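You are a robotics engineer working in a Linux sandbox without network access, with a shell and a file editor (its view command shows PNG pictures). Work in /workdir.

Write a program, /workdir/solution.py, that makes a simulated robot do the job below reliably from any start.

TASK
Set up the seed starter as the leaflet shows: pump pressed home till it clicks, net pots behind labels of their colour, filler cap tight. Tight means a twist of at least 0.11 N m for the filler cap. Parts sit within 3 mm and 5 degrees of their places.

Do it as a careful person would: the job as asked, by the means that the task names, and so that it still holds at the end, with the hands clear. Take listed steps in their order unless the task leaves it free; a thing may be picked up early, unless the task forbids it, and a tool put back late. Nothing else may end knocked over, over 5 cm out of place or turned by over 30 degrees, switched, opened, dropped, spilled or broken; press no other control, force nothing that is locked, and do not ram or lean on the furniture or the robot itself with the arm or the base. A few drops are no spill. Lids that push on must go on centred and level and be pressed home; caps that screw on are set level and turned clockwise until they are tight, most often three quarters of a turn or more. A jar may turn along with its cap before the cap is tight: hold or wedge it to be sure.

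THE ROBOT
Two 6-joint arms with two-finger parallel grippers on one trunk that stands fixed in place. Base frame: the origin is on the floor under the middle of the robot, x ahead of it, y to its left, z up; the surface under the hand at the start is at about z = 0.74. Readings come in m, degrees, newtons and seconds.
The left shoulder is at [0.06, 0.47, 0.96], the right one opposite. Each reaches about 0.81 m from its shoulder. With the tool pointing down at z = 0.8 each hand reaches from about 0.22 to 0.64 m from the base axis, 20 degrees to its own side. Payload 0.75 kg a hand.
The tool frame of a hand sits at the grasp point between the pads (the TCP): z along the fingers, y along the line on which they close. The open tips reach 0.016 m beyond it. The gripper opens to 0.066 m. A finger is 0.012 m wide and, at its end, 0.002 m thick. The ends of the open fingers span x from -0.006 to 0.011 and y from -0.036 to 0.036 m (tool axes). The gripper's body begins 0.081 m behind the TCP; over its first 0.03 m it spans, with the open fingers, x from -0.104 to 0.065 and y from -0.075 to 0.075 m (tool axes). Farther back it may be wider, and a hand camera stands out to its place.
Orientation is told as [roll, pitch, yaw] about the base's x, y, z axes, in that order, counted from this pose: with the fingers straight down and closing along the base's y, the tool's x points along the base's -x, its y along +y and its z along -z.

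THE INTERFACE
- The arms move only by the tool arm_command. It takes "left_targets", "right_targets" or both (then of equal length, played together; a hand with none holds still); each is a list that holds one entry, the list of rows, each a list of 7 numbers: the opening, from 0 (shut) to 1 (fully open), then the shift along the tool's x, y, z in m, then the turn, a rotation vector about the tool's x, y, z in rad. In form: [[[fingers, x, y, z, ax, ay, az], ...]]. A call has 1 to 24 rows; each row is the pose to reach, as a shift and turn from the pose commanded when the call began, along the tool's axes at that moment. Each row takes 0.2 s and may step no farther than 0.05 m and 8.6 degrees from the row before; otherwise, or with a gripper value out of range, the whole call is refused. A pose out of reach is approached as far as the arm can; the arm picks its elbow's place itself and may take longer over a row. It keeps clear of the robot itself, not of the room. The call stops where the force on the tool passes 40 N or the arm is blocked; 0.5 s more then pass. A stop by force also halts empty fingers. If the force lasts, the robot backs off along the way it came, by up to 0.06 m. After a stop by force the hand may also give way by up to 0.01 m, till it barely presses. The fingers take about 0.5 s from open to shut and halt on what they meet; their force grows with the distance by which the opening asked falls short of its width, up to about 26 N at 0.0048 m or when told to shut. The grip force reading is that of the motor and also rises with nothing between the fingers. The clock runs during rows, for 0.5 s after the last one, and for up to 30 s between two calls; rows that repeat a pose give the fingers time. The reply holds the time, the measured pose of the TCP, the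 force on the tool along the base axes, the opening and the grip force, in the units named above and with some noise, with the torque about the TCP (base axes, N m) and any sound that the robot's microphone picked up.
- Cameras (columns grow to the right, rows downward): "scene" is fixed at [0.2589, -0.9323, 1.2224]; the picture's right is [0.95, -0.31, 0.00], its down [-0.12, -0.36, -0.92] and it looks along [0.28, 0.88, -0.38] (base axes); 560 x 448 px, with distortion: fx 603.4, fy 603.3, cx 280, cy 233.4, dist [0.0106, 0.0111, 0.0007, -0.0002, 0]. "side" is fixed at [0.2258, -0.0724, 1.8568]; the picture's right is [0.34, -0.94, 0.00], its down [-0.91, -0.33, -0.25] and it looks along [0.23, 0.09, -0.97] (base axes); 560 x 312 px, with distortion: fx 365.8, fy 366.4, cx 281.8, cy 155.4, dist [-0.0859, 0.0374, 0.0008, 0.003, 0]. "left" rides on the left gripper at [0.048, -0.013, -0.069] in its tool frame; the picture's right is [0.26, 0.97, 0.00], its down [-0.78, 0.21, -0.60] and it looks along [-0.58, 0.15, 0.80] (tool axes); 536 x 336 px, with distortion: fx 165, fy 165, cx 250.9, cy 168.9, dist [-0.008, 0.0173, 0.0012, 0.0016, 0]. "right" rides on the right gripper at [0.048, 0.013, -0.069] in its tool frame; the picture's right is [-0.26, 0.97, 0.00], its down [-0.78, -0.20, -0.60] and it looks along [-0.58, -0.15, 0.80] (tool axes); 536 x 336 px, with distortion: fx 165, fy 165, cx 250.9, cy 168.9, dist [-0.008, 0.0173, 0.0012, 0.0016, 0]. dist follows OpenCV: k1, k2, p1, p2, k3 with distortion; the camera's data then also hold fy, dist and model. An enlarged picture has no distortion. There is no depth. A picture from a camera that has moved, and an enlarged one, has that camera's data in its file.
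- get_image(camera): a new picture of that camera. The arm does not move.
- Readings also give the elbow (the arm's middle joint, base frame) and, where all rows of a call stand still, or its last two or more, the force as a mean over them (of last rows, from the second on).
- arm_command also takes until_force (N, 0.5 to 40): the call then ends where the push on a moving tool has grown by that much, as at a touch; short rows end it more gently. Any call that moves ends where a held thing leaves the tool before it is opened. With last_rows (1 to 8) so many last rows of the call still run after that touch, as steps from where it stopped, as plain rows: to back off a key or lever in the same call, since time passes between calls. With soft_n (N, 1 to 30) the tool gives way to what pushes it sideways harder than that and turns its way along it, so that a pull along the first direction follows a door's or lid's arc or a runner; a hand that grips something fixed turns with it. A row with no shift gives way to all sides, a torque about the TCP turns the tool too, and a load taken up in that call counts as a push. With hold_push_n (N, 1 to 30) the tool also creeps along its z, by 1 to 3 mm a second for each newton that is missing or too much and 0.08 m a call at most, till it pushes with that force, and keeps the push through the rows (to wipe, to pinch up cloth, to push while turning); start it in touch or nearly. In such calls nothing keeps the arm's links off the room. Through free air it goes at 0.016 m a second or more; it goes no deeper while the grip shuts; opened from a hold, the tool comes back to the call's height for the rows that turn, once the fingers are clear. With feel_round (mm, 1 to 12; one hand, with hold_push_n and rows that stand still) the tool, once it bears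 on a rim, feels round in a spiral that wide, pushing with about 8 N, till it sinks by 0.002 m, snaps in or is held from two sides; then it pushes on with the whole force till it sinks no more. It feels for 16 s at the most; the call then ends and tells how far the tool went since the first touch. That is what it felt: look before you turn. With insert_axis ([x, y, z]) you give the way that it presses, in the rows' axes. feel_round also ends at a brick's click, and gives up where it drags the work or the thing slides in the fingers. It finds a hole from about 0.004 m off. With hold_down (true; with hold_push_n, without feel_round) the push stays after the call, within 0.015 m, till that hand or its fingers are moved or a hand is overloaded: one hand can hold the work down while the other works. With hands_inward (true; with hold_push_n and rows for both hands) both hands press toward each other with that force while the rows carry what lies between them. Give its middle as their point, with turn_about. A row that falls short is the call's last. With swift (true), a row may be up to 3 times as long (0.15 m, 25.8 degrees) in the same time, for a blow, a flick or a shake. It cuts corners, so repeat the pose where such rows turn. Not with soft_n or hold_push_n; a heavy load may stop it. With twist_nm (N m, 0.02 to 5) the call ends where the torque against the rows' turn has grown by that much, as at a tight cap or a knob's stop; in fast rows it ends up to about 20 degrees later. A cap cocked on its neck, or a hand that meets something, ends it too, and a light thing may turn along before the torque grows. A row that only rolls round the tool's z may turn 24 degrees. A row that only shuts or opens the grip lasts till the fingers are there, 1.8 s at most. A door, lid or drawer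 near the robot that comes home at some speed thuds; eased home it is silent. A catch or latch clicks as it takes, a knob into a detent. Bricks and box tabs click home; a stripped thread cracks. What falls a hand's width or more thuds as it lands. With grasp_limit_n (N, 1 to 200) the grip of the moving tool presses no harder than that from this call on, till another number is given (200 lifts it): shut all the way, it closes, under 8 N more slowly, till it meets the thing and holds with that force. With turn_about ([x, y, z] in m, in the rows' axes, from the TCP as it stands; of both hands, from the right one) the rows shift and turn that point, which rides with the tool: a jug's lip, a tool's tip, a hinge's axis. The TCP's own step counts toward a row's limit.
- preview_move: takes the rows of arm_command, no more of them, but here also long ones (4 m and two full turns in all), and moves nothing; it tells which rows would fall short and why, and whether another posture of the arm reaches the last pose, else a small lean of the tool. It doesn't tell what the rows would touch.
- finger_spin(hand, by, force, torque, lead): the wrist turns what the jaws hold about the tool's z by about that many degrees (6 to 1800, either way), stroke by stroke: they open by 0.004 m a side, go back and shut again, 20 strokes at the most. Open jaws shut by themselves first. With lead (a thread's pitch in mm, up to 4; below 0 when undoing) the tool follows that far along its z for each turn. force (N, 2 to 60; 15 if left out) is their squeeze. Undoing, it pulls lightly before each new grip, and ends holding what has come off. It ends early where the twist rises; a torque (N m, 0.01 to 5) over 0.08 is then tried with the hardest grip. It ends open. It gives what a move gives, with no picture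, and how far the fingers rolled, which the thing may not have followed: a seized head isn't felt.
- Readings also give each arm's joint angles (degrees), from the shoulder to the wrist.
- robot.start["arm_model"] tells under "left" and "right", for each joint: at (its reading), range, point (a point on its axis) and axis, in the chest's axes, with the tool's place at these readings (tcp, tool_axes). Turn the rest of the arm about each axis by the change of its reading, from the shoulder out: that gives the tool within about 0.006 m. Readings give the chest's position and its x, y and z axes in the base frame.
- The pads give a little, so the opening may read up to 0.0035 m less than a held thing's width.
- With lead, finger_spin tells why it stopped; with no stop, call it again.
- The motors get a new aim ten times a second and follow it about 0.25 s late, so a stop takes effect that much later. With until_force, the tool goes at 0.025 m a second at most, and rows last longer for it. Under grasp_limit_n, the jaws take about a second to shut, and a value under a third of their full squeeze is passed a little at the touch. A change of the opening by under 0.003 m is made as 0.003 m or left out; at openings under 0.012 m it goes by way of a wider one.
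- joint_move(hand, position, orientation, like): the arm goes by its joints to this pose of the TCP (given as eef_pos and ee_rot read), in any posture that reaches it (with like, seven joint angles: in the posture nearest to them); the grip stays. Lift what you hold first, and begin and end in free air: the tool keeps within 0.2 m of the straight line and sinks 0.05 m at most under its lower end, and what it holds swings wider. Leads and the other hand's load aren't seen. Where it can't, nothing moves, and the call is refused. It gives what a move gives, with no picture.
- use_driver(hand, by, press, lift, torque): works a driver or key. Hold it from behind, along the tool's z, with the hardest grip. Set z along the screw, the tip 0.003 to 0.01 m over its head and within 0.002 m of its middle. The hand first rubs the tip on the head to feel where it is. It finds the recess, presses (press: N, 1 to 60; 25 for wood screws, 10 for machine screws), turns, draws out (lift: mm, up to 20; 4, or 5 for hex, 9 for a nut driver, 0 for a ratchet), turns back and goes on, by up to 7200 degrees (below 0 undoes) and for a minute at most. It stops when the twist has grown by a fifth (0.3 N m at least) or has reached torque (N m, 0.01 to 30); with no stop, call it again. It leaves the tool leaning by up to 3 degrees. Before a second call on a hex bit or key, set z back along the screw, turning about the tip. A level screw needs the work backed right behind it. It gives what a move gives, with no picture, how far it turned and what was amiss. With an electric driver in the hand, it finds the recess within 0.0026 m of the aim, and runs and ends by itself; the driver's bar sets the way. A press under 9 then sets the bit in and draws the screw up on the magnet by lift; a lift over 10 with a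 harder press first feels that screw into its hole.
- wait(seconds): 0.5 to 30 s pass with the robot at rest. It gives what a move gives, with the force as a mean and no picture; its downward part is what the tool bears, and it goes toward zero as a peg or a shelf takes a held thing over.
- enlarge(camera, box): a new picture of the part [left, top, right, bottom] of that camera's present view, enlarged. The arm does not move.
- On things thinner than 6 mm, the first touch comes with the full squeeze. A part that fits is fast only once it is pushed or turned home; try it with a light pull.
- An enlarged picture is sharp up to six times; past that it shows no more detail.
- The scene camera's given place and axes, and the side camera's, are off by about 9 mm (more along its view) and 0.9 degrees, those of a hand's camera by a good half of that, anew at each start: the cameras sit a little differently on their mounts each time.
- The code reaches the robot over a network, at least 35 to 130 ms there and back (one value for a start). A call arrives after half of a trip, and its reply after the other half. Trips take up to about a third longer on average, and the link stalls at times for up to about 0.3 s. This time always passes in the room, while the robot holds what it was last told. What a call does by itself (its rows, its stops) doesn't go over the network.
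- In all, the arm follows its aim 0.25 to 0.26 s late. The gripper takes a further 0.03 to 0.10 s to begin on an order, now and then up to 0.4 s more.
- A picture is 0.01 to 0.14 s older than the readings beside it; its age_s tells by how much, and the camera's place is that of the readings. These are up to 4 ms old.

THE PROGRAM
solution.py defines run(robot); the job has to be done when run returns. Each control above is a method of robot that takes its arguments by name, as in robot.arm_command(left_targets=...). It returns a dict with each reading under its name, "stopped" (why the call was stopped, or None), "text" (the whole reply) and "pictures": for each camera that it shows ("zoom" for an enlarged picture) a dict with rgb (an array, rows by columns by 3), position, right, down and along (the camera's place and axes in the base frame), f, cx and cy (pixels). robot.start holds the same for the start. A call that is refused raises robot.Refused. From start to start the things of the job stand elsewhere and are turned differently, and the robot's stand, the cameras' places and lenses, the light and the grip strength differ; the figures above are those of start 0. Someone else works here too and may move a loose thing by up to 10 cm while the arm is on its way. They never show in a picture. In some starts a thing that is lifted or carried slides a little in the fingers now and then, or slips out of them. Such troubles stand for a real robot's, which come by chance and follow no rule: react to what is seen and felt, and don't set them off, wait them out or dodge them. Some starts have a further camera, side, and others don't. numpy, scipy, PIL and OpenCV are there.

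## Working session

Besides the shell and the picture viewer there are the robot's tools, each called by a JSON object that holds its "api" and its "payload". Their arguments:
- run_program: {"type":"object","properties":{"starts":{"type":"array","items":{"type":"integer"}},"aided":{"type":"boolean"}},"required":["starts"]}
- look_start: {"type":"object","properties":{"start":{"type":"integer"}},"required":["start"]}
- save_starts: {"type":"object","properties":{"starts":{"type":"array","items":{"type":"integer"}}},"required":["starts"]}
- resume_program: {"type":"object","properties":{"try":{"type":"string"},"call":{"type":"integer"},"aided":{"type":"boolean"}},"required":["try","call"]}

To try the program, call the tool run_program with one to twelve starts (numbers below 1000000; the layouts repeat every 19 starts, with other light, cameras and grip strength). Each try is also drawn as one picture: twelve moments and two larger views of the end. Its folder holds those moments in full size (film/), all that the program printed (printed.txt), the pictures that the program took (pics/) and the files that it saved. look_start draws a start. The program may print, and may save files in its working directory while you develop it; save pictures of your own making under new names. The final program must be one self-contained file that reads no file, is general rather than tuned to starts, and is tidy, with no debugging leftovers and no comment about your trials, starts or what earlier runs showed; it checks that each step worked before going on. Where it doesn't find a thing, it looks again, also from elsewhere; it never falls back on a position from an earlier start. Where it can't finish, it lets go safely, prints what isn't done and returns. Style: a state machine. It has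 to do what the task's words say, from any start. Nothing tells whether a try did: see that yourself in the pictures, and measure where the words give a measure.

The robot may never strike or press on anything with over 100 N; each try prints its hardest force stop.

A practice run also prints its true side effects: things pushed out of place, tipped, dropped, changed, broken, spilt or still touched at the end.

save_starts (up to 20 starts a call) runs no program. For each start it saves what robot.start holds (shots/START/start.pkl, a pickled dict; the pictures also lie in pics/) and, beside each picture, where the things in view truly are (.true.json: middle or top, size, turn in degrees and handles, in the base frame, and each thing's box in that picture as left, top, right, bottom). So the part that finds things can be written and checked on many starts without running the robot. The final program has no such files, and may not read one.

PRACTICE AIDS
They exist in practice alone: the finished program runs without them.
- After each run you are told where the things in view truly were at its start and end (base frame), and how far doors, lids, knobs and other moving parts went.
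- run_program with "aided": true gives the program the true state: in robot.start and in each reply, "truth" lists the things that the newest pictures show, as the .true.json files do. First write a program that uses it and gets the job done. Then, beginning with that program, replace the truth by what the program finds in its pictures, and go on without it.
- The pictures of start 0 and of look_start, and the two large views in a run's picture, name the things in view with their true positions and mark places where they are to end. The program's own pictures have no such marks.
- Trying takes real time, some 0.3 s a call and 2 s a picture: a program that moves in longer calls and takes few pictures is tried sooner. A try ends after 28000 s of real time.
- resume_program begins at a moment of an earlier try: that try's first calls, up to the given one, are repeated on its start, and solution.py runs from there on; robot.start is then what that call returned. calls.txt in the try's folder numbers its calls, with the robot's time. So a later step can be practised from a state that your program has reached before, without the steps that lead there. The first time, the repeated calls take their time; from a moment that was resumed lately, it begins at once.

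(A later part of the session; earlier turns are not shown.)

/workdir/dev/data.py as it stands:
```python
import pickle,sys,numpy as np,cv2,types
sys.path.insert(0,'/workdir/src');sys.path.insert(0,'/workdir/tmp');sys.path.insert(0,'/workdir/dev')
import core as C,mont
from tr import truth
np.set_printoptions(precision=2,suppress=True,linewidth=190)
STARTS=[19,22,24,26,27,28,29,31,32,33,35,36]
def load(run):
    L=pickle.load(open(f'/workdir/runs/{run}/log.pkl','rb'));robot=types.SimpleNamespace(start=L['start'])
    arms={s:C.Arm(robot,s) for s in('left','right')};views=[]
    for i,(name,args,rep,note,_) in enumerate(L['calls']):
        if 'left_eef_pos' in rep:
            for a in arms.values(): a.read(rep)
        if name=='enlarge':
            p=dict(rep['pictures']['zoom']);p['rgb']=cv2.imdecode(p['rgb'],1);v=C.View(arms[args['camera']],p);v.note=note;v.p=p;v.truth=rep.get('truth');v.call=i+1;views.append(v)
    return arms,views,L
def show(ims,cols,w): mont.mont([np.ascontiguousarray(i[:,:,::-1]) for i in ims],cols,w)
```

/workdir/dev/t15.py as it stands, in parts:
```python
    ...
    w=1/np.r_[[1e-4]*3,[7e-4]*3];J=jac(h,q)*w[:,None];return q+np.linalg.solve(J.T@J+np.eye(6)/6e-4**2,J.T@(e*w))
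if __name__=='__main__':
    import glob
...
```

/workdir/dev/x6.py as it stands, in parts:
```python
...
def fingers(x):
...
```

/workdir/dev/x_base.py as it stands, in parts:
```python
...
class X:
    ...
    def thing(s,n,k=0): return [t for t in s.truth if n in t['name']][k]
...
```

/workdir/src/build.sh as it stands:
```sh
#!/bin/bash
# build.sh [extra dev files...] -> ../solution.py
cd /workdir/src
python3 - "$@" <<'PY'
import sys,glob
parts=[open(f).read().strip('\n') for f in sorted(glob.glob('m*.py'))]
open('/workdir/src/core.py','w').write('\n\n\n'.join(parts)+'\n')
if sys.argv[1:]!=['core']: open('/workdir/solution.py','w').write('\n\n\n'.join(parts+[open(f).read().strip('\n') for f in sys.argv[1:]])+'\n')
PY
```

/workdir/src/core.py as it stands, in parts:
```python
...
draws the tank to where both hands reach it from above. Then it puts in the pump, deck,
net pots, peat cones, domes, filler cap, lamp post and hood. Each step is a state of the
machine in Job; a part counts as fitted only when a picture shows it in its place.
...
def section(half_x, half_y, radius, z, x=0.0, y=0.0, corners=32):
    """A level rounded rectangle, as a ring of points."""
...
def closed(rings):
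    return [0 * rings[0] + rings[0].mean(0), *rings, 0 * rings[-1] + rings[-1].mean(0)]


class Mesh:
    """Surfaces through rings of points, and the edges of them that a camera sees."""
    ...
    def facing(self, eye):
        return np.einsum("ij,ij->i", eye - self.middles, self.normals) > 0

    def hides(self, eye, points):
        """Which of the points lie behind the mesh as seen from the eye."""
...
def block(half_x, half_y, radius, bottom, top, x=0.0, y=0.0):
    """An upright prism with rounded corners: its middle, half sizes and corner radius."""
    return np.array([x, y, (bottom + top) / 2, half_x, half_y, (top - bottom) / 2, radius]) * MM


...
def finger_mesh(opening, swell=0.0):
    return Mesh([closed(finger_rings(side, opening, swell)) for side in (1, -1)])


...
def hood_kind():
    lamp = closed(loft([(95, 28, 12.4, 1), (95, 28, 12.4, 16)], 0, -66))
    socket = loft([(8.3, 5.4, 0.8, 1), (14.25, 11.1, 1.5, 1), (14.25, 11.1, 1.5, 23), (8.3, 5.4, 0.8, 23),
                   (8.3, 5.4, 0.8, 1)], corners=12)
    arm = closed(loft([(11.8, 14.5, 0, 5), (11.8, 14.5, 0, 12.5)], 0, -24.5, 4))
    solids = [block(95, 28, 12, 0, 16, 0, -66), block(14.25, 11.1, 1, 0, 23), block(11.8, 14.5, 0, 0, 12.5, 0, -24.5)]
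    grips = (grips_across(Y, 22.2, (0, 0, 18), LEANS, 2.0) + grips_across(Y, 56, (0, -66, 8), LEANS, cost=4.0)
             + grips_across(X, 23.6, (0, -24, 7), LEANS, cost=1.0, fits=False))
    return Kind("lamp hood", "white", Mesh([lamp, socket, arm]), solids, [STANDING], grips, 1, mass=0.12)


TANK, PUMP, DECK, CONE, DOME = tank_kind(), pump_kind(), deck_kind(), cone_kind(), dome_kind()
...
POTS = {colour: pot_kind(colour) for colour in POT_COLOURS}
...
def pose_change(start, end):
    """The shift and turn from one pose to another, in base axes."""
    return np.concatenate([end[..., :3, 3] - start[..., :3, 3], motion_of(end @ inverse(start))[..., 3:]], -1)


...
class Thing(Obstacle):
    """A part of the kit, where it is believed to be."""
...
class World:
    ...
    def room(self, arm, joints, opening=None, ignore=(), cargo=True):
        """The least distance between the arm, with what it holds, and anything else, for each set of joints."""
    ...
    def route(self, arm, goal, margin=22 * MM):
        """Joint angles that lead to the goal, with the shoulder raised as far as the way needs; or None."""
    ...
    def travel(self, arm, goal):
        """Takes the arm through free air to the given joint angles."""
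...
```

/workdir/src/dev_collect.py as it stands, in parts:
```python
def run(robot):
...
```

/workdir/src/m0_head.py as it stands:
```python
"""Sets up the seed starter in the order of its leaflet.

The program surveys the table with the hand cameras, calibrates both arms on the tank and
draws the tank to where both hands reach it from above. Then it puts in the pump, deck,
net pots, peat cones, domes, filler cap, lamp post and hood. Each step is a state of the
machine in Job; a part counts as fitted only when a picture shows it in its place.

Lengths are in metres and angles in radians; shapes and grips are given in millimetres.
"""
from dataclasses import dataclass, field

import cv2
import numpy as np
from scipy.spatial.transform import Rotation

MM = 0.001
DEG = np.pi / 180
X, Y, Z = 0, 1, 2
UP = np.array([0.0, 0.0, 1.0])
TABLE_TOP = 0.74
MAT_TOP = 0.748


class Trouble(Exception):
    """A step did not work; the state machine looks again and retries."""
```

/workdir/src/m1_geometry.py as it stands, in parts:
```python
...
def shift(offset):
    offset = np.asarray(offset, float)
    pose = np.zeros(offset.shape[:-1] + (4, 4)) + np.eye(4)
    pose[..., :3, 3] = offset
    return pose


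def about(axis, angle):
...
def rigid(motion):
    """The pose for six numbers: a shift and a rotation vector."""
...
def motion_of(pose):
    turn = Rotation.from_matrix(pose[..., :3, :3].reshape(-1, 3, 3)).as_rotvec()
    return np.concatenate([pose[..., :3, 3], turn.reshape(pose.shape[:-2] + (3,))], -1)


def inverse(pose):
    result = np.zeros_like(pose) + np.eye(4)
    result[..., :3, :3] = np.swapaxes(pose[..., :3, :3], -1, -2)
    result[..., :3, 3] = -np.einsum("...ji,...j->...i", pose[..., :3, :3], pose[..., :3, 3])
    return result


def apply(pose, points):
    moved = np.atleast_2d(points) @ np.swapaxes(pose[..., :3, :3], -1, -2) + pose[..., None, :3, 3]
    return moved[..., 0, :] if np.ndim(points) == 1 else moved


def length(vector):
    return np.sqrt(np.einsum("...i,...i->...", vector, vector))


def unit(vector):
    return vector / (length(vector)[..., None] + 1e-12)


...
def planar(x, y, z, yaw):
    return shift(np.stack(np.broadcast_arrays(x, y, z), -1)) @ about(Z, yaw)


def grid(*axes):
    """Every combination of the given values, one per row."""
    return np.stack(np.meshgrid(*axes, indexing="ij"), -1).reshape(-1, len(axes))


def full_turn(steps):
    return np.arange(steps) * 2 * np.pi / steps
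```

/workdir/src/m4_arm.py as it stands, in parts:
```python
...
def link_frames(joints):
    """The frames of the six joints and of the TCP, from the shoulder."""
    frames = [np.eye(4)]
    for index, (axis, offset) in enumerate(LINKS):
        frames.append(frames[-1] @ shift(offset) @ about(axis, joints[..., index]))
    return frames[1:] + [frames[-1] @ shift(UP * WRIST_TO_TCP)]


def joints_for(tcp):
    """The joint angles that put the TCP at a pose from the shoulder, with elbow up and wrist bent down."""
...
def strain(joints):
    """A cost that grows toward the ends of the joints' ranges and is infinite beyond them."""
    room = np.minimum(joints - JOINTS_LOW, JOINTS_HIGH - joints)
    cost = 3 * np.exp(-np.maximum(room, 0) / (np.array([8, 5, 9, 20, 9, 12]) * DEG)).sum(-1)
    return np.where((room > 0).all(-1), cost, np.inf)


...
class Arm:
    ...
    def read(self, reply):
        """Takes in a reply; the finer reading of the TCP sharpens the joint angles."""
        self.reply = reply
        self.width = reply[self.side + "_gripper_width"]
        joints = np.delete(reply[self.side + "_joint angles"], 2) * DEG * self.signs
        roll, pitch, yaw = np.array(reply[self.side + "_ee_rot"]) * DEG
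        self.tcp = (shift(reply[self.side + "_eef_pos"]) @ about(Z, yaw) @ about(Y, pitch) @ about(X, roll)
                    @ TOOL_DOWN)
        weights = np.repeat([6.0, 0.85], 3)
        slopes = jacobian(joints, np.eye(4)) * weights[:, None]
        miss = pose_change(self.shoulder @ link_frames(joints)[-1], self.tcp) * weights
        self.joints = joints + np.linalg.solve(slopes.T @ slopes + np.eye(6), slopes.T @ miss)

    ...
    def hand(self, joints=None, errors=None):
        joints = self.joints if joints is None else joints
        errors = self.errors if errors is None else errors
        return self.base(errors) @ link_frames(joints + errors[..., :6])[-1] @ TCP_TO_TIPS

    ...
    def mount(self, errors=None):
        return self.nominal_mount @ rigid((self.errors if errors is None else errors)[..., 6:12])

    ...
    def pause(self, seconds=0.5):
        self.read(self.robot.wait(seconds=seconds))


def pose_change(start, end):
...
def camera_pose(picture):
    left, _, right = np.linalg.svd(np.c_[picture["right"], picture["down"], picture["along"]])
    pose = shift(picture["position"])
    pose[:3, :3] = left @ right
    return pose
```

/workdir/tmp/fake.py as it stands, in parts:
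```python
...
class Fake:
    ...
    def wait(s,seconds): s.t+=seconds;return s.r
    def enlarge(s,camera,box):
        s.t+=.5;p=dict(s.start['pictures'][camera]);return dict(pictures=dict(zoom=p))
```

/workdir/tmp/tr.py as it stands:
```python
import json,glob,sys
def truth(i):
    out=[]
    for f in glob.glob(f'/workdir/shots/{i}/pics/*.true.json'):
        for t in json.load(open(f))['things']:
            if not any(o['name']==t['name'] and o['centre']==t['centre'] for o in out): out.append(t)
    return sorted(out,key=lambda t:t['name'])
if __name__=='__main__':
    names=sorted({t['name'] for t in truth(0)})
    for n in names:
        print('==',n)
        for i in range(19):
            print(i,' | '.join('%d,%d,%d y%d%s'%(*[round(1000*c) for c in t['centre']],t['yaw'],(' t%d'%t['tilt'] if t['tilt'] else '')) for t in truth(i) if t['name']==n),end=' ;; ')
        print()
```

```bash
cd /workdir; python3 - <<'E'
p='src/m1_geometry.py';s=open(p).read()
s=s.replace('''def apply(pose, points):''','''def transport(pose):
    """The matrix that turns a small motion in the outer frame into the same motion in the pose's frame."""
    back = pose[:3, :3].T
    return np.block([[back, -back @ np.cross(np.eye(3), pose[:3, 3])], [np.zeros((3, 3)), back]])


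def apply(pose, points):''')
open(p,'w').write(s)
E
cat > src/m6_views.py <<'E'
# ------------------------------------------------------------------------------ pictures

GAZE = np.arctan(0.56)


class View:
    """An enlarged picture from a hand camera, with the arm's state when it was taken."""

    def __init__(self, arm, picture):
        self.arm, self.joints, self.width = arm, arm.joints, arm.width
        self.rgb, self.focal = picture["rgb"], picture["f"]
        self.centre = np.array([picture["cx"], picture["cy"]]) - 0.5
        self.cargo = [(arm.held.kind.mesh, arm.hold)] if arm.held else []
        self.fields = {}

    @property
    def pose(self):
        return self.arm.camera(self.joints)

    def pixels(self, seen):
        """Where points of the camera's frame fall in the picture."""
        return seen[..., :2] / np.maximum(seen[..., 2:], 5 * MM) * self.focal + self.centre

    def paint(self, mask, mesh, seen, value):
        """Fills in the silhouette of a mesh whose pose in the camera's frame is given."""
        quads = apply(seen, mesh.quads[mesh.facing(inverse(seen)[:3, 3])])
        for quad in np.clip(self.pixels(quads[quads[..., Z].max(1) > 5 * MM]), -9000, 9000):
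            cv2.fillConvexPoly(mask, np.round(quad).astype(np.int32), value)
        return mask

    def blurred(self, blur):
        return cv2.GaussianBlur(self.rgb.astype(np.float32), (0, 0), blur)

    @cached_property
    def image(self):
        return self.blurred(0.8)

    @cached_property
    def clear(self):
        """1 where the picture is not covered by the fingers or by what they hold, else 0."""
        mask = np.zeros(self.rgb.shape[:2], np.uint8)
        mask[3:-3, 3:-3] = 1
        for mesh, pose in [(finger_mesh(self.width, 1.3), np.eye(4)), *self.cargo]:
            self.paint(mask, mesh, inverse(self.arm.mount()) @ pose, 0)
        return cv2.erode(mask, np.ones((3, 3))).astype(np.float32)

    def orientation(self, blur):
        """The way of the edges at each pixel, as a vector of twice their angle that is shorter for faint ones."""
        blur = 0.8 * 1.5 ** max(0, round(np.log(blur / 0.8) / np.log(1.5)))
        if blur not in self.fields:
            image = self.blurred(blur)
            across, down = (cv2.Sobel(image, cv2.CV_32F, *way) / 8 for way in ((1, 0), (0, 1)))
            xx, yy, xy = (np.einsum("ijk,ijk->ij", a, b) for a, b in ((across, across), (down, down), (across, down)))
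            self.fields = {blur: np.dstack([xx - yy, 2 * xy]) / (xx + yy + 14 / blur ** 2)[..., None]}
        return self.fields[blur]


def sample(image, pixels):
    """The image's values at an array of pixels with two leading axes."""
    return cv2.remap(image, pixels.astype(np.float32), None, cv2.INTER_LINEAR)


def snap(arm, point, field):
    """A picture around a point, high enough to show a field of that size there."""
    if arm.restless:
        arm.pause()
    lens = arm.robot.start["pictures"][arm.side]
    size = np.array(lens["rgb"].shape[1::-1])
    seen = apply(inverse(arm.camera()), point)
    depth = max(seen[Z], 0.02)
    half = size / 2 * np.clip(field * lens["f"] / depth / size[1], 1 / 6, 0.75)
    middle = np.clip(seen[:2] / depth * lens["f"] + [lens["cx"], lens["cy"]], half, size - half)
    box = np.round(np.r_[middle - half, middle + half]).astype(int).tolist()
    return View(arm, arm.robot.enlarge(camera=arm.side, box=box)["pictures"]["zoom"])


def viewpoints(arm, point, distances):
    """Joint angles from which the camera has a point clear of the fingers, and the ways from it to the camera."""
    distance, bearing, slant, roll = grid(distances, full_turn(16), np.array([8, 20, 32, 44, 56]) * DEG,
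                                          full_turn(16)).T
    frames = shift(point) @ about(Z, bearing) @ about(Y, slant) @ about(Z, roll) @ shift(np.outer(distance, UP))
    joints = arm.solve(frames @ about(X, np.pi - GAZE) @ inverse(arm.mount()))
    usable = strain(joints) < 3
    return joints[usable], frames[usable, :3, Z]


def visit(world, arm, joints, cost, margin=25 * MM):
    """Moves to the cheapest of the given postures that has room and a way to it; tells whether there was one."""
    order = np.argsort(cost)
    for first in range(0, min(len(order), 240), 24):
        batch = joints[order[first:first + 24]]
        for goal in batch[world.room(arm, batch) > margin][:3]:
            if world.route(arm, goal) is not None:
                world.travel(arm, goal)
                return True
    return False


def journey(arm, joints):
    """A cost for the length of the way to each posture."""
    return length((joints - arm.joints) * [1.5, 1.5, 1, 0.6, 0.6, 0.4])
E
cat > src/m7_fitting.py <<'E'
# ------------------------------------------------------------ fitting shapes to pictures

@dataclass(eq=False)
class Sighting:
    """A shape's pose in the camera's frame, how sharply the edges fix it, and how well they match."""
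    view: View
    seen: np.ndarray
    information: np.ndarray
    match: float
    share: float

    @property
    def pose(self):
        return self.view.pose @ self.seen


def spread(pose, pivot, level, height, lean, yaw):
    """The covariance, in its own frame, of a pose that is uncertain by so much about a pivot in the world."""
    into = transport(shift(-pivot) @ pose)
    return into @ np.diag(np.square([level, level, height, lean, lean, yaw])) @ into.T


class Tracer:
    """Lays the outline of a mesh over the edges of a picture; poses are in the camera's frame."""

    def __init__(self, view, mesh, occluders=(), masked=True):
        self.view, self.mesh = view, mesh
        self.occluders = [(thing.kind.mesh, inverse(thing.pose) @ view.pose) for thing in occluders]
        self.clear = view.clear if masked else np.pad(np.ones(np.subtract(view.rgb.shape[:2], 6), np.float32), 3)

    def scale(self, seen):
        """Pixels per metre at the mesh."""
        return self.view.focal / max(apply(seen, self.mesh.centre)[Z], 0.04)

    def outline(self, seen, count):
        """About that many points of the mesh's outline, their directions in the picture, and which are in sight."""
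        spacing = max(2.0, 7 * self.mesh.radius * self.scale(seen) / count) / self.view.focal
        points, normals = self.mesh.outline(inverse(seen)[:3, 3], spacing)
        in_sight = np.ones(len(points), bool)
        for mesh, camera in self.occluders:
            in_sight &= ~mesh.hides(camera[:3, 3], apply(camera @ seen, points))
        return points, unit((normals @ seen[:3, :3].T)[:, :2]), in_sight

    def scan(self, seen, offsets, blur, count=70):
        """For each offset, how well the outline runs along edges and what share of it is in sight."""
        points, across, in_sight = self.outline(seen, count)
        if in_sight.sum() < 4:
            return np.zeros((2, len(offsets)))
        pixels = self.view.pixels(apply(seen, points[in_sight]).astype(np.float32) + np.float32(offsets)[:, None])
        x, y = across[in_sight].T
        field, clear = sample(self.view.orientation(blur), pixels), sample(self.clear, pixels)
        along = (field[..., 0] * (x * x - y * y) + field[..., 1] * 2 * x * y) * clear
        return along.sum(1) / (clear.sum(1) + 2), clear.sum(1) / len(points)

    def search(self, seen, radius, depths=(0.0,)):
        """The pose shifted across the line of sight, by up to a radius, and along it to where it matches best."""
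        step = max(radius / 9, 1.5 / self.scale(seen))
        sideways = np.arange(-9, 10) * step
        x, y, depth = grid(*[sideways[np.abs(sideways) <= radius]] * 2, depths).T
        offsets = np.c_[x, y, 0 * x] + np.outer(depth, unit(apply(seen, self.mesh.centre)))
        match, share = self.scan(seen, offsets, 0.8 * step * self.scale(seen), 120)
        return shift(offsets[np.argmax(match * np.sqrt(share) - 0.06 * (x * x + y * y) / radius ** 2)]) @ seen

    def edges(self, seen, reach):
        """For points of the outline, the likeliest edge within so many pixels, and how distinct it is."""
        points, across, in_sight = self.outline(seen, 220)
        pixels = self.view.pixels(apply(seen, points))
        if len(points):
            in_sight &= sample(self.clear, pixels[None])[0] > 0.9
        points, across, pixels = points[in_sight], across[in_sight], pixels[in_sight]
        if len(points) < 8:
            return None
        steps = np.arange(-reach - 1.5, reach + 1.6, 0.5)
        profile = sample(self.view.image, pixels[:, None] + across[:, None] * steps[:, None])
        slope, steps = length(profile[:, 2:] - profile[:, :-2]), steps[2:-2]
        before, here, after = slope[:, :-2], slope[:, 1:-1], slope[:, 2:]
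        merit = ((here >= before) & (here > after)) * here ** 0.7 * np.exp(-0.7 * (steps / reach) ** 2)
        pick = np.arange(len(points)), merit.argmax(1)
        bend = np.minimum((before - 2 * here + after)[pick], -1e-6)
        offset = steps[pick[1]] + np.clip(0.25 * (before - after)[pick] / bend, -0.5, 0.5)
        return points, across, pixels + across * offset[:, None], np.clip(here[pick] / 8 - 0.25, 0, 1) * merit.any(1)

    def fit(self, seen, expected, covariance, reaches=(7, 5, 3, 2, 2)):
        """Refines a pose by the edges near its outline, weighed against where the mesh is expected."""
        stiffness, information = np.linalg.inv(covariance), np.zeros((6, 6))
        for reach in reaches:
            found = self.edges(seen, reach)
            if found is None:
                return Sighting(self.view, seen, 0 * information, 0.0, 0.0)
            points, across, targets, weights = found
            noise = max(reach / 2.5, 0.7)
            for _ in range(3):
                ahead = apply(seen, points)
                miss = ((self.view.pixels(ahead) - targets) * across).sum(1)
                rate = np.c_[across, -(across * ahead[:, :2]).sum(1) / ahead[:, Z]] * self.view.focal / ahead[:, 2:]
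                slopes = np.c_[rate @ seen[:3, :3], np.cross(points, rate @ seen[:3, :3])]
                trust = weights / (1 + (miss / noise) ** 2) ** 2 * min(1, 90 / len(points)) / noise
                information = slopes.T @ (slopes * trust[:, None])
                pull = slopes.T @ (trust * miss) + stiffness @ motion_of(inverse(expected) @ seen)
                seen = seen @ rigid(-np.linalg.solve(information + stiffness, pull))
        match, share = self.scan(seen, np.zeros((1, 3)), 0.8, 220)
        return Sighting(self.view, seen, information, match[0], share[0])


class Calibration:
    """Finds the errors of both arms, and the tank's pose, from sightings of the tank and of the fingers."""

    ERROR_SPREAD = np.r_[np.array([0.7, 0.7, 0.7, 2.5, 2.5, 2.5]) * DEG, np.array([4, 4, 9]) * MM, [0.5 * DEG] * 3,
                         np.array([7, 7, 4]) * MM]
    CAMERA_NOISE = np.diag(np.repeat([0.35 * MM, 0.1 * DEG], 3) ** 2)

    def __init__(self, arms):
        self.arms, self.stations, self.sightings = arms, [], []

    def new_station(self, pose, lean=0.1 * DEG, height=0.3 * MM):
        """The tank has come to stand somewhere else."""
        self.stations.append([pose, np.array([0.05, 0.05, height, lean, lean, 0.5]), np.zeros(6)])

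    @property
    def tank(self):
        return self.stations[-1][0] @ rigid(self.stations[-1][2])

    def add(self, sighting, of_tank=True):
        noise = transport(sighting.seen) @ self.CAMERA_NOISE @ transport(sighting.seen).T * (1 if of_tank else 0.3)
        covariance = np.linalg.inv(sighting.information + np.diag(np.repeat([100.0, 1.0], 3))) + noise
        self.sightings.append((sighting.view.arm, sighting.view.joints, len(self.stations) - 1 if of_tank else None,
                               inverse(sighting.seen), np.linalg.cholesky(np.linalg.inv(covariance))))
        self.solve()

    def misses(self, unknowns):
        """How far each sighting lies from what the unknowns predict, in units of its noise."""
        rows = []
        for arm, joints, station, unseen, weights in self.sightings:
            errors = unknowns[:, 15 * self.arms.index(arm):][:, :15]
            seen = inverse(arm.mount(errors))
            if station is not None:
                tank = self.stations[station][0] @ rigid(unknowns[:, 30 + 6 * station:][:, :6])
                seen = seen @ inverse(arm.hand(joints, errors)) @ tank
            rows.append(motion_of(unseen @ seen) @ weights)
        return np.stack(rows, 1)

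    def solve(self):
        unknowns = np.concatenate([arm.errors for arm in self.arms] + [station[2] for station in self.stations])
        scale = np.concatenate([self.ERROR_SPREAD] * 2 + [station[1] for station in self.stations])
        for tolerance in (1e6, 60.0, 25.0, 25.0):
            misses = self.misses(np.vstack([unknowns, unknowns + np.diag(scale) * 1e-4]))
            trust = (1 + (misses[0] ** 2).sum(1, keepdims=True) / tolerance) ** -0.5
            slopes = ((misses[1:] - misses[0]) * trust * 1e4).reshape(len(scale), -1)
            pull = slopes @ (misses[0] * trust).ravel() + unknowns / scale
            unknowns = unknowns - scale * np.linalg.solve(slopes @ slopes.T + np.eye(len(scale)), pull)
        self.residuals = length(misses[0])
        for index, arm in enumerate(self.arms):
            arm.errors = unknowns[15 * index:][:15]
        for station, motion in zip(self.stations, unknowns[30:].reshape(-1, 6)):
            station[2] = motion


def sight_fingers(view):
    """Where the camera sees its own fingers."""
    tracer = Tracer(view, finger_mesh(view.width), masked=False)
    expected = inverse(view.arm.mount())
    covariance = transport(expected) @ np.diag(Calibration.ERROR_SPREAD[6:12] ** 2) @ transport(expected).T
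    starts = [tracer.search(shift(UP * depth) @ expected, 7 * MM) for depth in np.arange(-20, 21, 4) * MM]
    return max((tracer.fit(start, expected, covariance) for start in starts), key=lambda sighting: sighting.match)
E
python3 - <<'E'
p='/workdir/src/m0_head.py';s=open(p).read()
s=s.replace("from dataclasses import dataclass, field\n","from dataclasses import dataclass, field\nfrom functools import cached_property\n");open(p,'w').write(s)
p='/workdir/src/m4_arm.py';s=open(p).read()
s=s.replace("""        self.reply = reply
""","""        self.reply, self.restless = reply, True
""")
s=s.replace("""        self.read(self.robot.wait(seconds=seconds))
""","""        self.read(self.robot.wait(seconds=seconds))
        self.restless = False
""")
open(p,'w').write(s)
p='/workdir/dev/data.py';s=open(p).read()
s=s.replace("    return arms,views,L","""    if run.startswith('014'):
        for s,a in arms.items():
            N=C.rigid([.0478,-.01265,-.0694,-.5443,-.4186,1.2635] if s=='left' else [.0478,.01265,-.0694,-.4484,-.5823,1.7584]);vs=[v for v in views if v.arm is a]
            off=np.median([C.camera_pose(v.p)[:3,3]-(a.shoulder@C.link_frames(v.joints)[-1]@N)[:3,3] for v in vs],0)
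            for v in vs: v.joints=C.joints_for(C.inverse(a.shoulder)@C.shift(-off)@C.camera_pose(v.p)@C.inverse(N))
    return arms,views,L""")
s+='''
def draw(v,mesh,seen,im=None,col=(255,0,0),s=1,n=200):
    if im is None: im=cv2.resize(v.rgb,None,fx=s,fy=s,interpolation=cv2.INTER_CUBIC)
    P,_,_=C.Tracer(v,mesh,masked=False).outline(seen,n);A=C.apply(seen,P)
    for u in (v.pixels(A[A[:,2]>.01])+.5)*s-.5:
        if abs(u).max()<5000: cv2.circle(im,tuple(int(round(a*16)) for a in u),12,col,-1,cv2.LINE_AA,4)
    return im
def true_tank(st):
    t=[t for t in truth(st%19) if 'tank' in t['name']][0];return C.planar(*t['centre'][:2],.748,t['yaw']*C.DEG)
'''
open(p,'w').write(s)
E
src/build.sh core; cd dev; export OMP_NUM_THREADS=1 OPENBLAS_NUM_THREADS=1; cat > u1.py <<'E'
from data import *
import time
ims=[]
for st in STARTS[:6]:
    arms,views,L=load(f'014_start{st}')
    for s,a in arms.items():
        out=[];t=time.time()
        for v in [v for v in views if v.note=='fingers' and v.arm is a]:
            g=C.sight_fingers(v);e=C.motion_of(C.inverse(a.nominal_mount)@C.inverse(g.seen))
            out.append(np.r_[g.match,g.seen[:3,3]*1e3-C.inverse(a.nominal_mount)[:3,3]*1e3,e[3:]/C.DEG])
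        ims.append(draw(v,C.finger_mesh(v.width),g.seen));out=np.array(out)
        print(st,s,out[:,0],out[:,1:].mean(0),out[:,1:].std(0),round(time.time()-t,1))
show(ims,4,400)
E
python3 u1.py
```

```text
19 left [0.81 0.9  0.84 0.75 0.82] [ 1.23 -0.86 -8.73 -0.04 -0.05  0.  ] [0.03 0.01 0.01 0.02 0.04 0.03] 0.5
19 right [0.78 0.78 0.83 0.78 0.87] [ 3.6  -1.38 -7.89  0.08 -0.06  0.16] [0.06 0.07 0.16 0.03 0.09 0.03] 0.5
22 left [0.81 0.84 0.88 0.87 0.91] [ 0.3  -0.9  -1.63  0.13 -0.22  0.31] [0.01 0.02 0.06 0.02 0.03 0.01] 0.5
22 right [0.85 0.82 0.8  0.82 0.87] [ 5.24 -5.09 -1.97  0.16 -0.11 -0.24] [0.02 0.05 0.11 0.02 0.03 0.01] 0.5
24 left [0.69 0.86 0.88 0.87 0.82] [-3.11 -1.51 -9.83  0.27  0.38 -0.64] [0.03 0.08 0.14 0.03 0.08 0.04] 0.5
24 right [0.89 0.86 0.84 0.74 0.85] [ 1.48  1.25  7.65 -0.01 -0.24  0.39] [0.03 0.07 0.14 0.08 0.04 0.02] 0.5
26 left [0.78 0.73 0.92 0.86 0.81] [ 1.41 -2.3  -1.55 -0.16 -0.13 -0.11] [0.04 0.04 0.1  0.05 0.05 0.05] 0.5
26 right [0.87 0.81 0.85 0.69 0.83] [-0.29 -4.59  1.99 -0.36 -0.27  0.66] [0.02 0.02 0.05 0.05 0.04 0.01] 0.5
27 left [0.77 0.83 0.82 0.78 0.9 ] [ 0.97  0.93  5.91  0.09 -0.01  0.28] [0.04 0.06 0.16 0.05 0.13 0.04] 0.5
27 right [0.85 0.85 0.81 0.76 0.84] [4.8  2.7  4.27 0.03 0.1  0.08] [0.02 0.03 0.06 0.02 0.05 0.02] 0.5
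28 left [0.8  0.73 0.83 0.77 0.79] [-3.11  3.13 -6.92  0.5  -0.06 -0.1 ] [0.07 0.05 0.12 0.04 0.08 0.07] 0.5
28 right [0.78 0.75 0.8  0.73 0.73] [ 0.53  0.65  3.84 -0.05 -0.03  0.57] [0.03 0.05 0.1  0.02 0.05 0.02] 0.5
```

View /workdir/tmp/x.png

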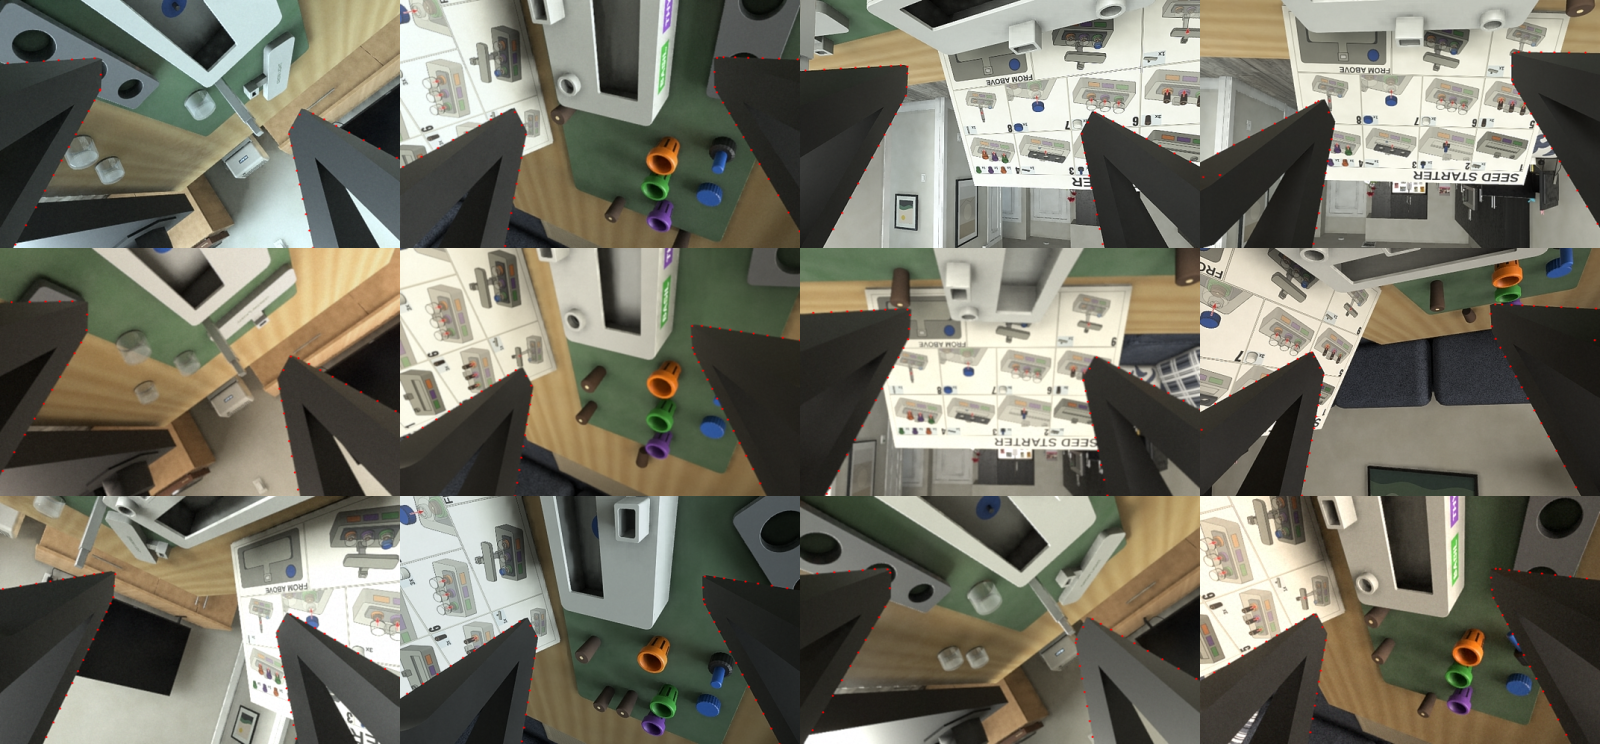

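```bash
cd /workdir/dev; export OMP_NUM_THREADS=1 OPENBLAS_NUM_THREADS=1; cat > u2.py <<'E'
from data import *
import time
from core import MM,DEG
ims=[];ERR={}
for st in STARTS:
    arms,views,L=load(f'014_start{st}');cal=C.Calibration(list(arms.values()));t=time.time()
    for a in arms.values(): cal.add(C.sight_fingers([v for v in views if v.note=='fingers' and v.arm is a][0]),False)
    cal.new_station(true_tank(st));ms=[]
    for v in [v for v in views if v.note=='tank']:
        tr=C.Tracer(v,C.TANK.mesh);e=C.inverse(v.pose)@cal.tank
        s=tr.search(e,35*MM,np.array([-16,0,16])*MM);s=tr.search(s,9*MM,np.array([-8,0,8])*MM)
        g=tr.fit(s,e,C.spread(cal.tank,v.pose[:3,3],.02,.02,4*DEG,5*DEG),(12,8,5,3,2,2));ms.append(g.match)
        if g.match>.5: cal.add(g)
        if g.match<.7 and len(ims)<12: ims.append(draw(v,C.TANK.mesh,g.seen))
    print(st,np.array(ms),cal.residuals.round(1),C.pose_change(true_tank(st),cal.tank)[[0,1,5]]*[1e3,1e3,57.3],round(time.time()-t,1))
    ERR[st]={s:a.errors for s,a in arms.items()},cal.tank
    if st<25:
        for a in arms.values(): print('    ',a.errors/np.r_[[DEG]*6,[MM]*3,[DEG]*3,[MM]*3])
pickle.dump(ERR,open('/workdir/tmp/err014.pkl','wb'))
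if ims: show(ims,4,400)
E
python3 u2.py
```

```text
19 [0.96 0.96 0.96 0.95 0.94 0.96 0.96 0.95 0.9  0.93] [0.8 0.8 0.7 0.5 0.9 0.6 1.4 0.8 0.8 0.3 1.  0.8] [ 3.25 -0.75 -0.23] 1.1
     [-0.43  0.39 -0.28  0.91 -3.1  -2.68 -0.91  0.53  8.68 -0.28 -0.18 -0.01 -7.42  0.97  1.1 ]
     [-0.78 -0.17  0.17  2.07  1.32 -1.02 -3.5   1.3   7.92 -0.03 -0.16  0.09  7.36 -0.95  1.26]
22 [0.95 0.95 0.93 0.95 0.91 0.95 0.96 0.95 0.95 0.9 ] [0.6 0.7 1.1 0.6 0.8 0.8 1.3 0.7 0.6 0.8 0.8 1. ] [ 0.11 -0.13 -0.03] 1.2
     [-0.6   0.18 -0.03  2.14 -0.02 -2.4  -0.17  1.03  1.66  0.14 -0.12  0.31 -1.2  -2.06  1.54]
     [ 0.41  0.1   0.15 -1.82  0.56  0.19 -4.78  5.31  1.88  0.13 -0.28 -0.28  1.2   2.06  1.45]
24 [0.32 0.43 0.3  0.62 0.92 0.96 0.95 0.93 0.86 0.92] [1.2 0.7 6.9 4.1 0.6 0.9 1.  0.8 1.2] [ 2.41 -0.88 -0.06] 1.1
     [ 0.39 -0.22 -0.3  -1.79 -0.94 -3.95  2.17  1.94  9.93  0.26  0.63 -0.54 -0.01  2.93  0.3 ]
     [-0.39 -0.1   0.36  1.5  -1.29  0.44 -1.18 -1.26 -7.72 -0.   -0.28  0.31 -0.03 -2.91  2.31]
26 [0.95 0.91 0.89 0.91 0.79 0.96 0.96 0.92 0.89 0.89] [1.2 1.1 3.7 0.9 1.5 0.4 1.  1.1 0.7 1.1 0.9 1.2] [ 4.79 -3.05 -0.22] 1.1
27 [0.93 0.94 0.93 0.95 0.89 0.96 0.96 0.96 0.85 0.95] [0.7 0.9 0.4 0.8 0.6 0.7 1.3 0.5 0.4 0.3 0.5 0.5] [-7.63 -2.98 -0.14] 1.2
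28 [0.96 0.94 0.92 0.92 0.93 0.95 0.95 0.95 0.91 0.94] [0.9 0.7 1.1 0.7 1.3 1.7 0.9 0.9 0.5 0.6 1.5 1.1] [-3.55  3.72  0.54] 1.1
29 [0.96 0.96 0.95 0.94 0.88 0.95 0.94 0.95 0.93 0.9 ] [0.5 3.6 0.5 0.7 0.5 0.7 1.  2.5 2.5 1.3 1.4 4.1] [-5.37 -1.13 -0.17] 1.1
31 [0.96 0.96 0.95 0.94 0.92 0.96 0.96 0.96 0.91 0.93] [1.  0.7 0.9 0.4 0.9 1.  1.  1.1 0.7 0.4 1.3 1. ] [-2.29 -4.44 -0.19] 1.1
32 [0.94 0.96 0.9  0.86 0.89 0.94 0.91 0.93 0.9  0.89] [1.2 0.6 0.7 0.7 0.7 0.6 1.1 0.9 0.5 0.5 1.4 1. ] [6.26 1.27 0.27] 1.1
33 [0.96 0.95 0.92 0.94 0.87 0.97 0.95 0.95 0.89 0.93] [1.2 0.6 0.8 1.2 1.3 1.3 1.6 0.2 0.9 0.4 0.5 0.5] [-3.5  -1.15  0.01] 1.1
35 [0.96 0.96 0.94 0.87 0.92 0.95 0.97 0.9  0.91 0.87] [0.6 1.1 0.7 0.6 0.9 0.7 0.9 0.7 0.7 0.5 0.7 0.6] [4.21 1.04 0.22] 1.1
36 [0.93 0.93 0.89 0.93 0.91 0.95 0.94 0.95 0.9  0.91] [1.2 0.6 0.4 0.9 0.6 0.6 0.9 1.  0.7 0.9 1.1 0.8] [-1.36 -7.1  -0.7 ] 1.1
```

```bash
cd /workdir/dev; export OMP_NUM_THREADS=1 OPENBLAS_NUM_THREADS=1; sed -i 's/s=tr.search(e,35\*MM,/s=tr.search(e,55*MM,/; s/s=tr.search(s,9\*MM/s=tr.search(s,12*MM/; s/g.match>.5/g.match>.75/' u2.py; python3 u2.py | grep -E '^24|^26|^29'; cat > u3.py <<'E'
from data import *
from core import MM,DEG
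ERR=pickle.load(open('/workdir/tmp/err014.pkl','rb'))
KIND={'seed starter tank':C.TANK,'grow deck':C.DECK,'green net pot':C.POTS['green'],'purple net pot':C.POTS['purple'],'orange net pot':C.POTS['orange'],'peat cone':C.CONE,'sprouting dome':C.DOME,'lamp post':C.POST,'lamp hood':C.HOOD,'water pump':C.PUMP,'filler cap':C.CAP}
def scene(st):
    arms,views,L=load(f'014_start{st}');E,T=ERR[st]
    for s,a in arms.items(): a.errors=E[s]
    G=T@C.inverse(true_tank(st));things=[]
    for t in truth(st%19):
        if t['name'] not in KIND: continue
        k=KIND[t['name']];p=C.planar(*t['centre'],t['yaw']*DEG)@C.shift(-k.mesh.centre);th=C.Thing(k,G@p);th.t=t;things.append(th)
    return arms,views,things,G
if __name__=='__main__':
  D={}
  for st in STARTS:
    arms,views,things,G=scene(st);m=[t for t in truth(st%19) if 'mat' in t['name']][0]['centre']
    for v in views:
        if v.note!='survey': continue
        lab=np.zeros(v.rgb.shape[:2],np.uint8);P=C.inverse(v.pose)
        def rect(x0,x1,y0,y1,z,val): v.paint(lab,C.Mesh([C.closed([C.section((x1-x0)*500,(y1-y0)*500,0,zz,(x0+x1)*500,(y0+y1)*500,4) for zz in(z-1,z)])]),P@G,val)
        for y in np.arange(-.5,.5,.1): rect(.24,.69,y,y+.1,740,1)
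        for y in np.arange(-.39,.38,.13): rect(m[0]-.155,m[0]+.155,m[1]+y-.004,m[1]+y+.134,748,2)
        for th in sorted(things,key=lambda t:-C.length(t.centre-v.pose[:3,3])):
            v.paint(lab,th.kind.mesh,P@th.pose,3+list(KIND.values()).index(th.kind) if th.t['tilt']<15 else 99)
        im=v.blurred(1.2);g=np.log(im+4)
        for i,n in enumerate(['wood','mat']+list(KIND)):
            k=cv2.erode(((lab==i+1)&(v.clear>0)).astype(np.uint8),np.ones((15,15) if i<2 else (7,7)))>0
            x=np.c_[g[k][:,0]-g[k][:,1],g[k][:,2]-g[k][:,1],g[k].mean(1)]
            D.setdefault((st,v.arm.side),{}).setdefault(n,[]).append(x[::max(1,len(x)//500)])
  D={k:{n:np.vstack(x) for n,x in d.items()} for k,d in D.items()};pickle.dump(D,open('/workdir/tmp/col.pkl','wb'))
  for k,d in D.items(): print(k,*[(n[:4],np.median(d[n],0)[:2].round(2).tolist()) for n in('wood','mat','seed starter tank','grow deck') if len(d[n])])
  ims=[]
  cols=[(200,150,80),(0,110,60),(255,255,255),(130,130,130),(0,255,0),(200,0,255),(255,120,0),(255,0,0),(0,255,255),(255,255,0),(255,200,200),(0,0,160),(60,120,255)]
  for sel in (lambda k:k[1]=='left',lambda k:k[1]=='right'):
    im=np.zeros((800,800,3),np.uint8)
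    for (n,c) in zip(['wood','mat']+list(KIND),cols):
        x=np.vstack([d[n][:,:2]-np.median(d['mat'],0)[:2]+[-.3,-.25] for k,d in D.items() if sel(k)]);x=x[np.random.permutation(len(x))[:6000]]
        u=np.clip((x*[1,-1]*300+400).astype(int),0,799);im[u[:,1],u[:,0]]=c
    im[400,::4]=im[::4,400]=90;im[100::150,395:405]=200;im[395:405,100::150]=200;ims.append(im)
  show(ims,2,800)
E
python3 u3.py
```

```text
24 [0.29 0.57 0.31 0.56 0.92 0.96 0.95 0.93 0.86 0.92] [0.4 0.6 0.1 0.6 0.9 1.  0.8 1.2] [ 3.56 -1.72 -0.21] 1.1
26 [0.95 0.92 0.9  0.91 0.79 0.96 0.96 0.92 0.89 0.89] [1.2 1.1 3.7 1.  1.6 0.5 1.  1.  0.7 1.2 0.9 1.1] [ 4.71 -3.04 -0.21] 1.1
29 [0.96 0.96 0.95 0.94 0.88 0.95 0.94 0.95 0.93 0.9 ] [0.4 3.6 0.4 0.7 0.4 0.7 0.9 2.5 2.5 1.2 1.3 4.2] [-5.42 -1.11 -0.16] 1.2
(19, 'left') ('wood', [0.05999999865889549, -0.2800000011920929]) ('mat', [-0.28999999165534973, -0.1899999976158142]) ('seed', [-0.10999999940395355, 0.0]) ('grow', [-0.11999999731779099, 0.03999999910593033])
(19, 'right') ('wood', [0.14000000059604645, -0.3499999940395355]) ('mat', [-0.20999999344348907, -0.25]) ('seed', [-0.029999999329447746, -0.07000000029802322]) ('grow', [-0.03999999910593033, -0.019999999552965164])
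(22, 'left') ('wood', [0.14000000059604645, -0.3499999940395355]) ('mat', [-0.2199999988079071, -0.25]) ('seed', [-0.029999999329447746, -0.03999999910593033]) ('grow', [-0.03999999910593033, -0.019999999552965164])
(22, 'right') ('wood', [0.1599999964237213, -0.36000001430511475]) ('mat', [-0.20999999344348907, -0.27000001072883606]) ('seed', [-0.019999999552965164, -0.07000000029802322]) ('grow', [-0.019999999552965164, -0.03999999910593033])
(24, 'left') ('wood', [0.20999999344348907, -0.4099999964237213]) ('mat', [-0.1599999964237213, -0.3199999928474426]) ('seed', [0.029999999329447746, -0.07999999821186066]) ('grow', [0.029999999329447746, -0.07000000029802322])
(24, 'right') ('wood', [0.18000000715255737, -0.4000000059604645]) ('mat', [-0.1899999976158142, -0.3100000023841858]) ('seed', [0.009999999776482582, -0.09000000357627869]) ('grow', [0.009999999776482582, -0.05999999865889549])
(26, 'left') ('wood', [0.18000000715255737, -0.3799999952316284]) ('mat', [-0.1899999976158142, -0.2800000011920929]) ('seed', [0.0, -0.07999999821186066]) ('grow', [-0.0, -0.03999999910593033])
(26, 'right') ('wood', [0.1899999976158142, -0.3799999952316284]) ('mat', [-0.18000000715255737, -0.2800000011920929]) ('seed', [0.019999999552965164, -0.07999999821186066]) ('grow', [0.009999999776482582, -0.03999999910593033])
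(27, 'left') ('wood', [0.14000000059604645, -0.3499999940395355]) ('mat', [-0.20999999344348907, -0.25]) ('seed', [-0.019999999552965164, -0.05999999865889549]) ('grow', [-0.029999999329447746, -0.019999999552965164])
(27, 'right') ('wood', [0.10999999940395355, -0.3199999928474426]) ('mat', [-0.25, -0.2199999988079071]) ('seed', [-0.05999999865889549, -0.029999999329447746]) ('grow', [-0.07999999821186066, 0.019999999552965164])
(28, 'left') ('wood', [0.17000000178813934, -0.38999998569488525]) ('mat', [-0.18000000715255737, -0.2800000011920929]) ('seed', [-0.009999999776482582, -0.09000000357627869]) ('grow', [-0.019999999552965164, -0.05000000074505806])
(28, 'right') ('wood', [0.23000000417232513, -0.41999998688697815]) ('mat', [-0.10999999940395355, -0.3199999928474426]) ('seed', [0.05000000074505806, -0.12999999523162842]) ('grow', [0.05000000074505806, -0.09000000357627869])
(29, 'left') ('wood', [0.20000000298023224, -0.4099999964237213]) ('mat', [-0.15000000596046448, -0.3100000023841858]) ('seed', [0.019999999552965164, -0.10999999940395355]) ('grow', [0.029999999329447746, -0.07999999821186066])
(29, 'right') ('wood', [0.18000000715255737, -0.38999998569488525]) ('mat', [-0.17000000178813934, -0.28999999165534973]) ('seed', [0.009999999776482582, -0.09000000357627869]) ('grow', [0.009999999776482582, -0.05000000074505806])
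(31, 'left') ('wood', [0.1599999964237213, -0.4000000059604645]) ('mat', [-0.1899999976158142, -0.30000001192092896]) ('seed', [-0.009999999776482582, -0.10000000149011612]) ('grow', [-0.009999999776482582, -0.07000000029802322])
(31, 'right') ('wood', [0.1599999964237213, -0.38999998569488525]) ('mat', [-0.20000000298023224, -0.28999999165534973]) ('seed', [-0.009999999776482582, -0.10000000149011612]) ('grow', [-0.009999999776482582, -0.07000000029802322])
(32, 'left') ('wood', [0.17000000178813934, -0.4099999964237213]) ('mat', [-0.20000000298023224, -0.3100000023841858]) ('seed', [-0.009999999776482582, -0.09000000357627869]) ('grow', [-0.009999999776482582, -0.05999999865889549])
(32, 'right') ('wood', [0.20000000298023224, -0.41999998688697815]) ('mat', [-0.17000000178813934, -0.3100000023841858]) ('seed', [0.029999999329447746, -0.09000000357627869]) ('grow', [0.019999999552965164, -0.05999999865889549])
(33, 'left') ('wood', [0.1899999976158142, -0.3799999952316284]) ('mat', [-0.17000000178813934, -0.27000001072883606]) ('seed', [0.019999999552965164, -0.07000000029802322]) ('grow', [0.009999999776482582, -0.03999999910593033])
(33, 'right') ('wood', [0.17000000178813934, -0.36000001430511475]) ('mat', [-0.20000000298023224, -0.25]) ('seed', [-0.0, -0.07999999821186066]) ('grow', [-0.019999999552965164, -0.019999999552965164])
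(35, 'left') ('wood', [0.1599999964237213, -0.3499999940395355]) ('mat', [-0.1899999976158142, -0.25]) ('seed', [-0.009999999776482582, -0.05000000074505806]) ('grow', [-0.019999999552965164, -0.009999999776482582])
(35, 'right') ('wood', [0.1599999964237213, -0.3499999940395355]) ('mat', [-0.1899999976158142, -0.25]) ('seed', [-0.0, -0.03999999910593033]) ('grow', [-0.009999999776482582, -0.029999999329447746])
(36, 'left') ('wood', [0.3799999952316284, -0.5600000023841858]) ('mat', [0.029999999329447746, -0.44999998807907104]) ('seed', [0.18000000715255737, -0.2199999988079071]) ('grow', [0.1899999976158142, -0.20999999344348907])
(36, 'right') ('wood', [0.2199999988079071, -0.46000000834465027]) ('mat', [-0.14000000059604645, -0.3499999940395355]) ('seed', [0.029999999329447746, -0.15000000596046448]) ('grow', [0.029999999329447746, -0.11999999731779099])
```

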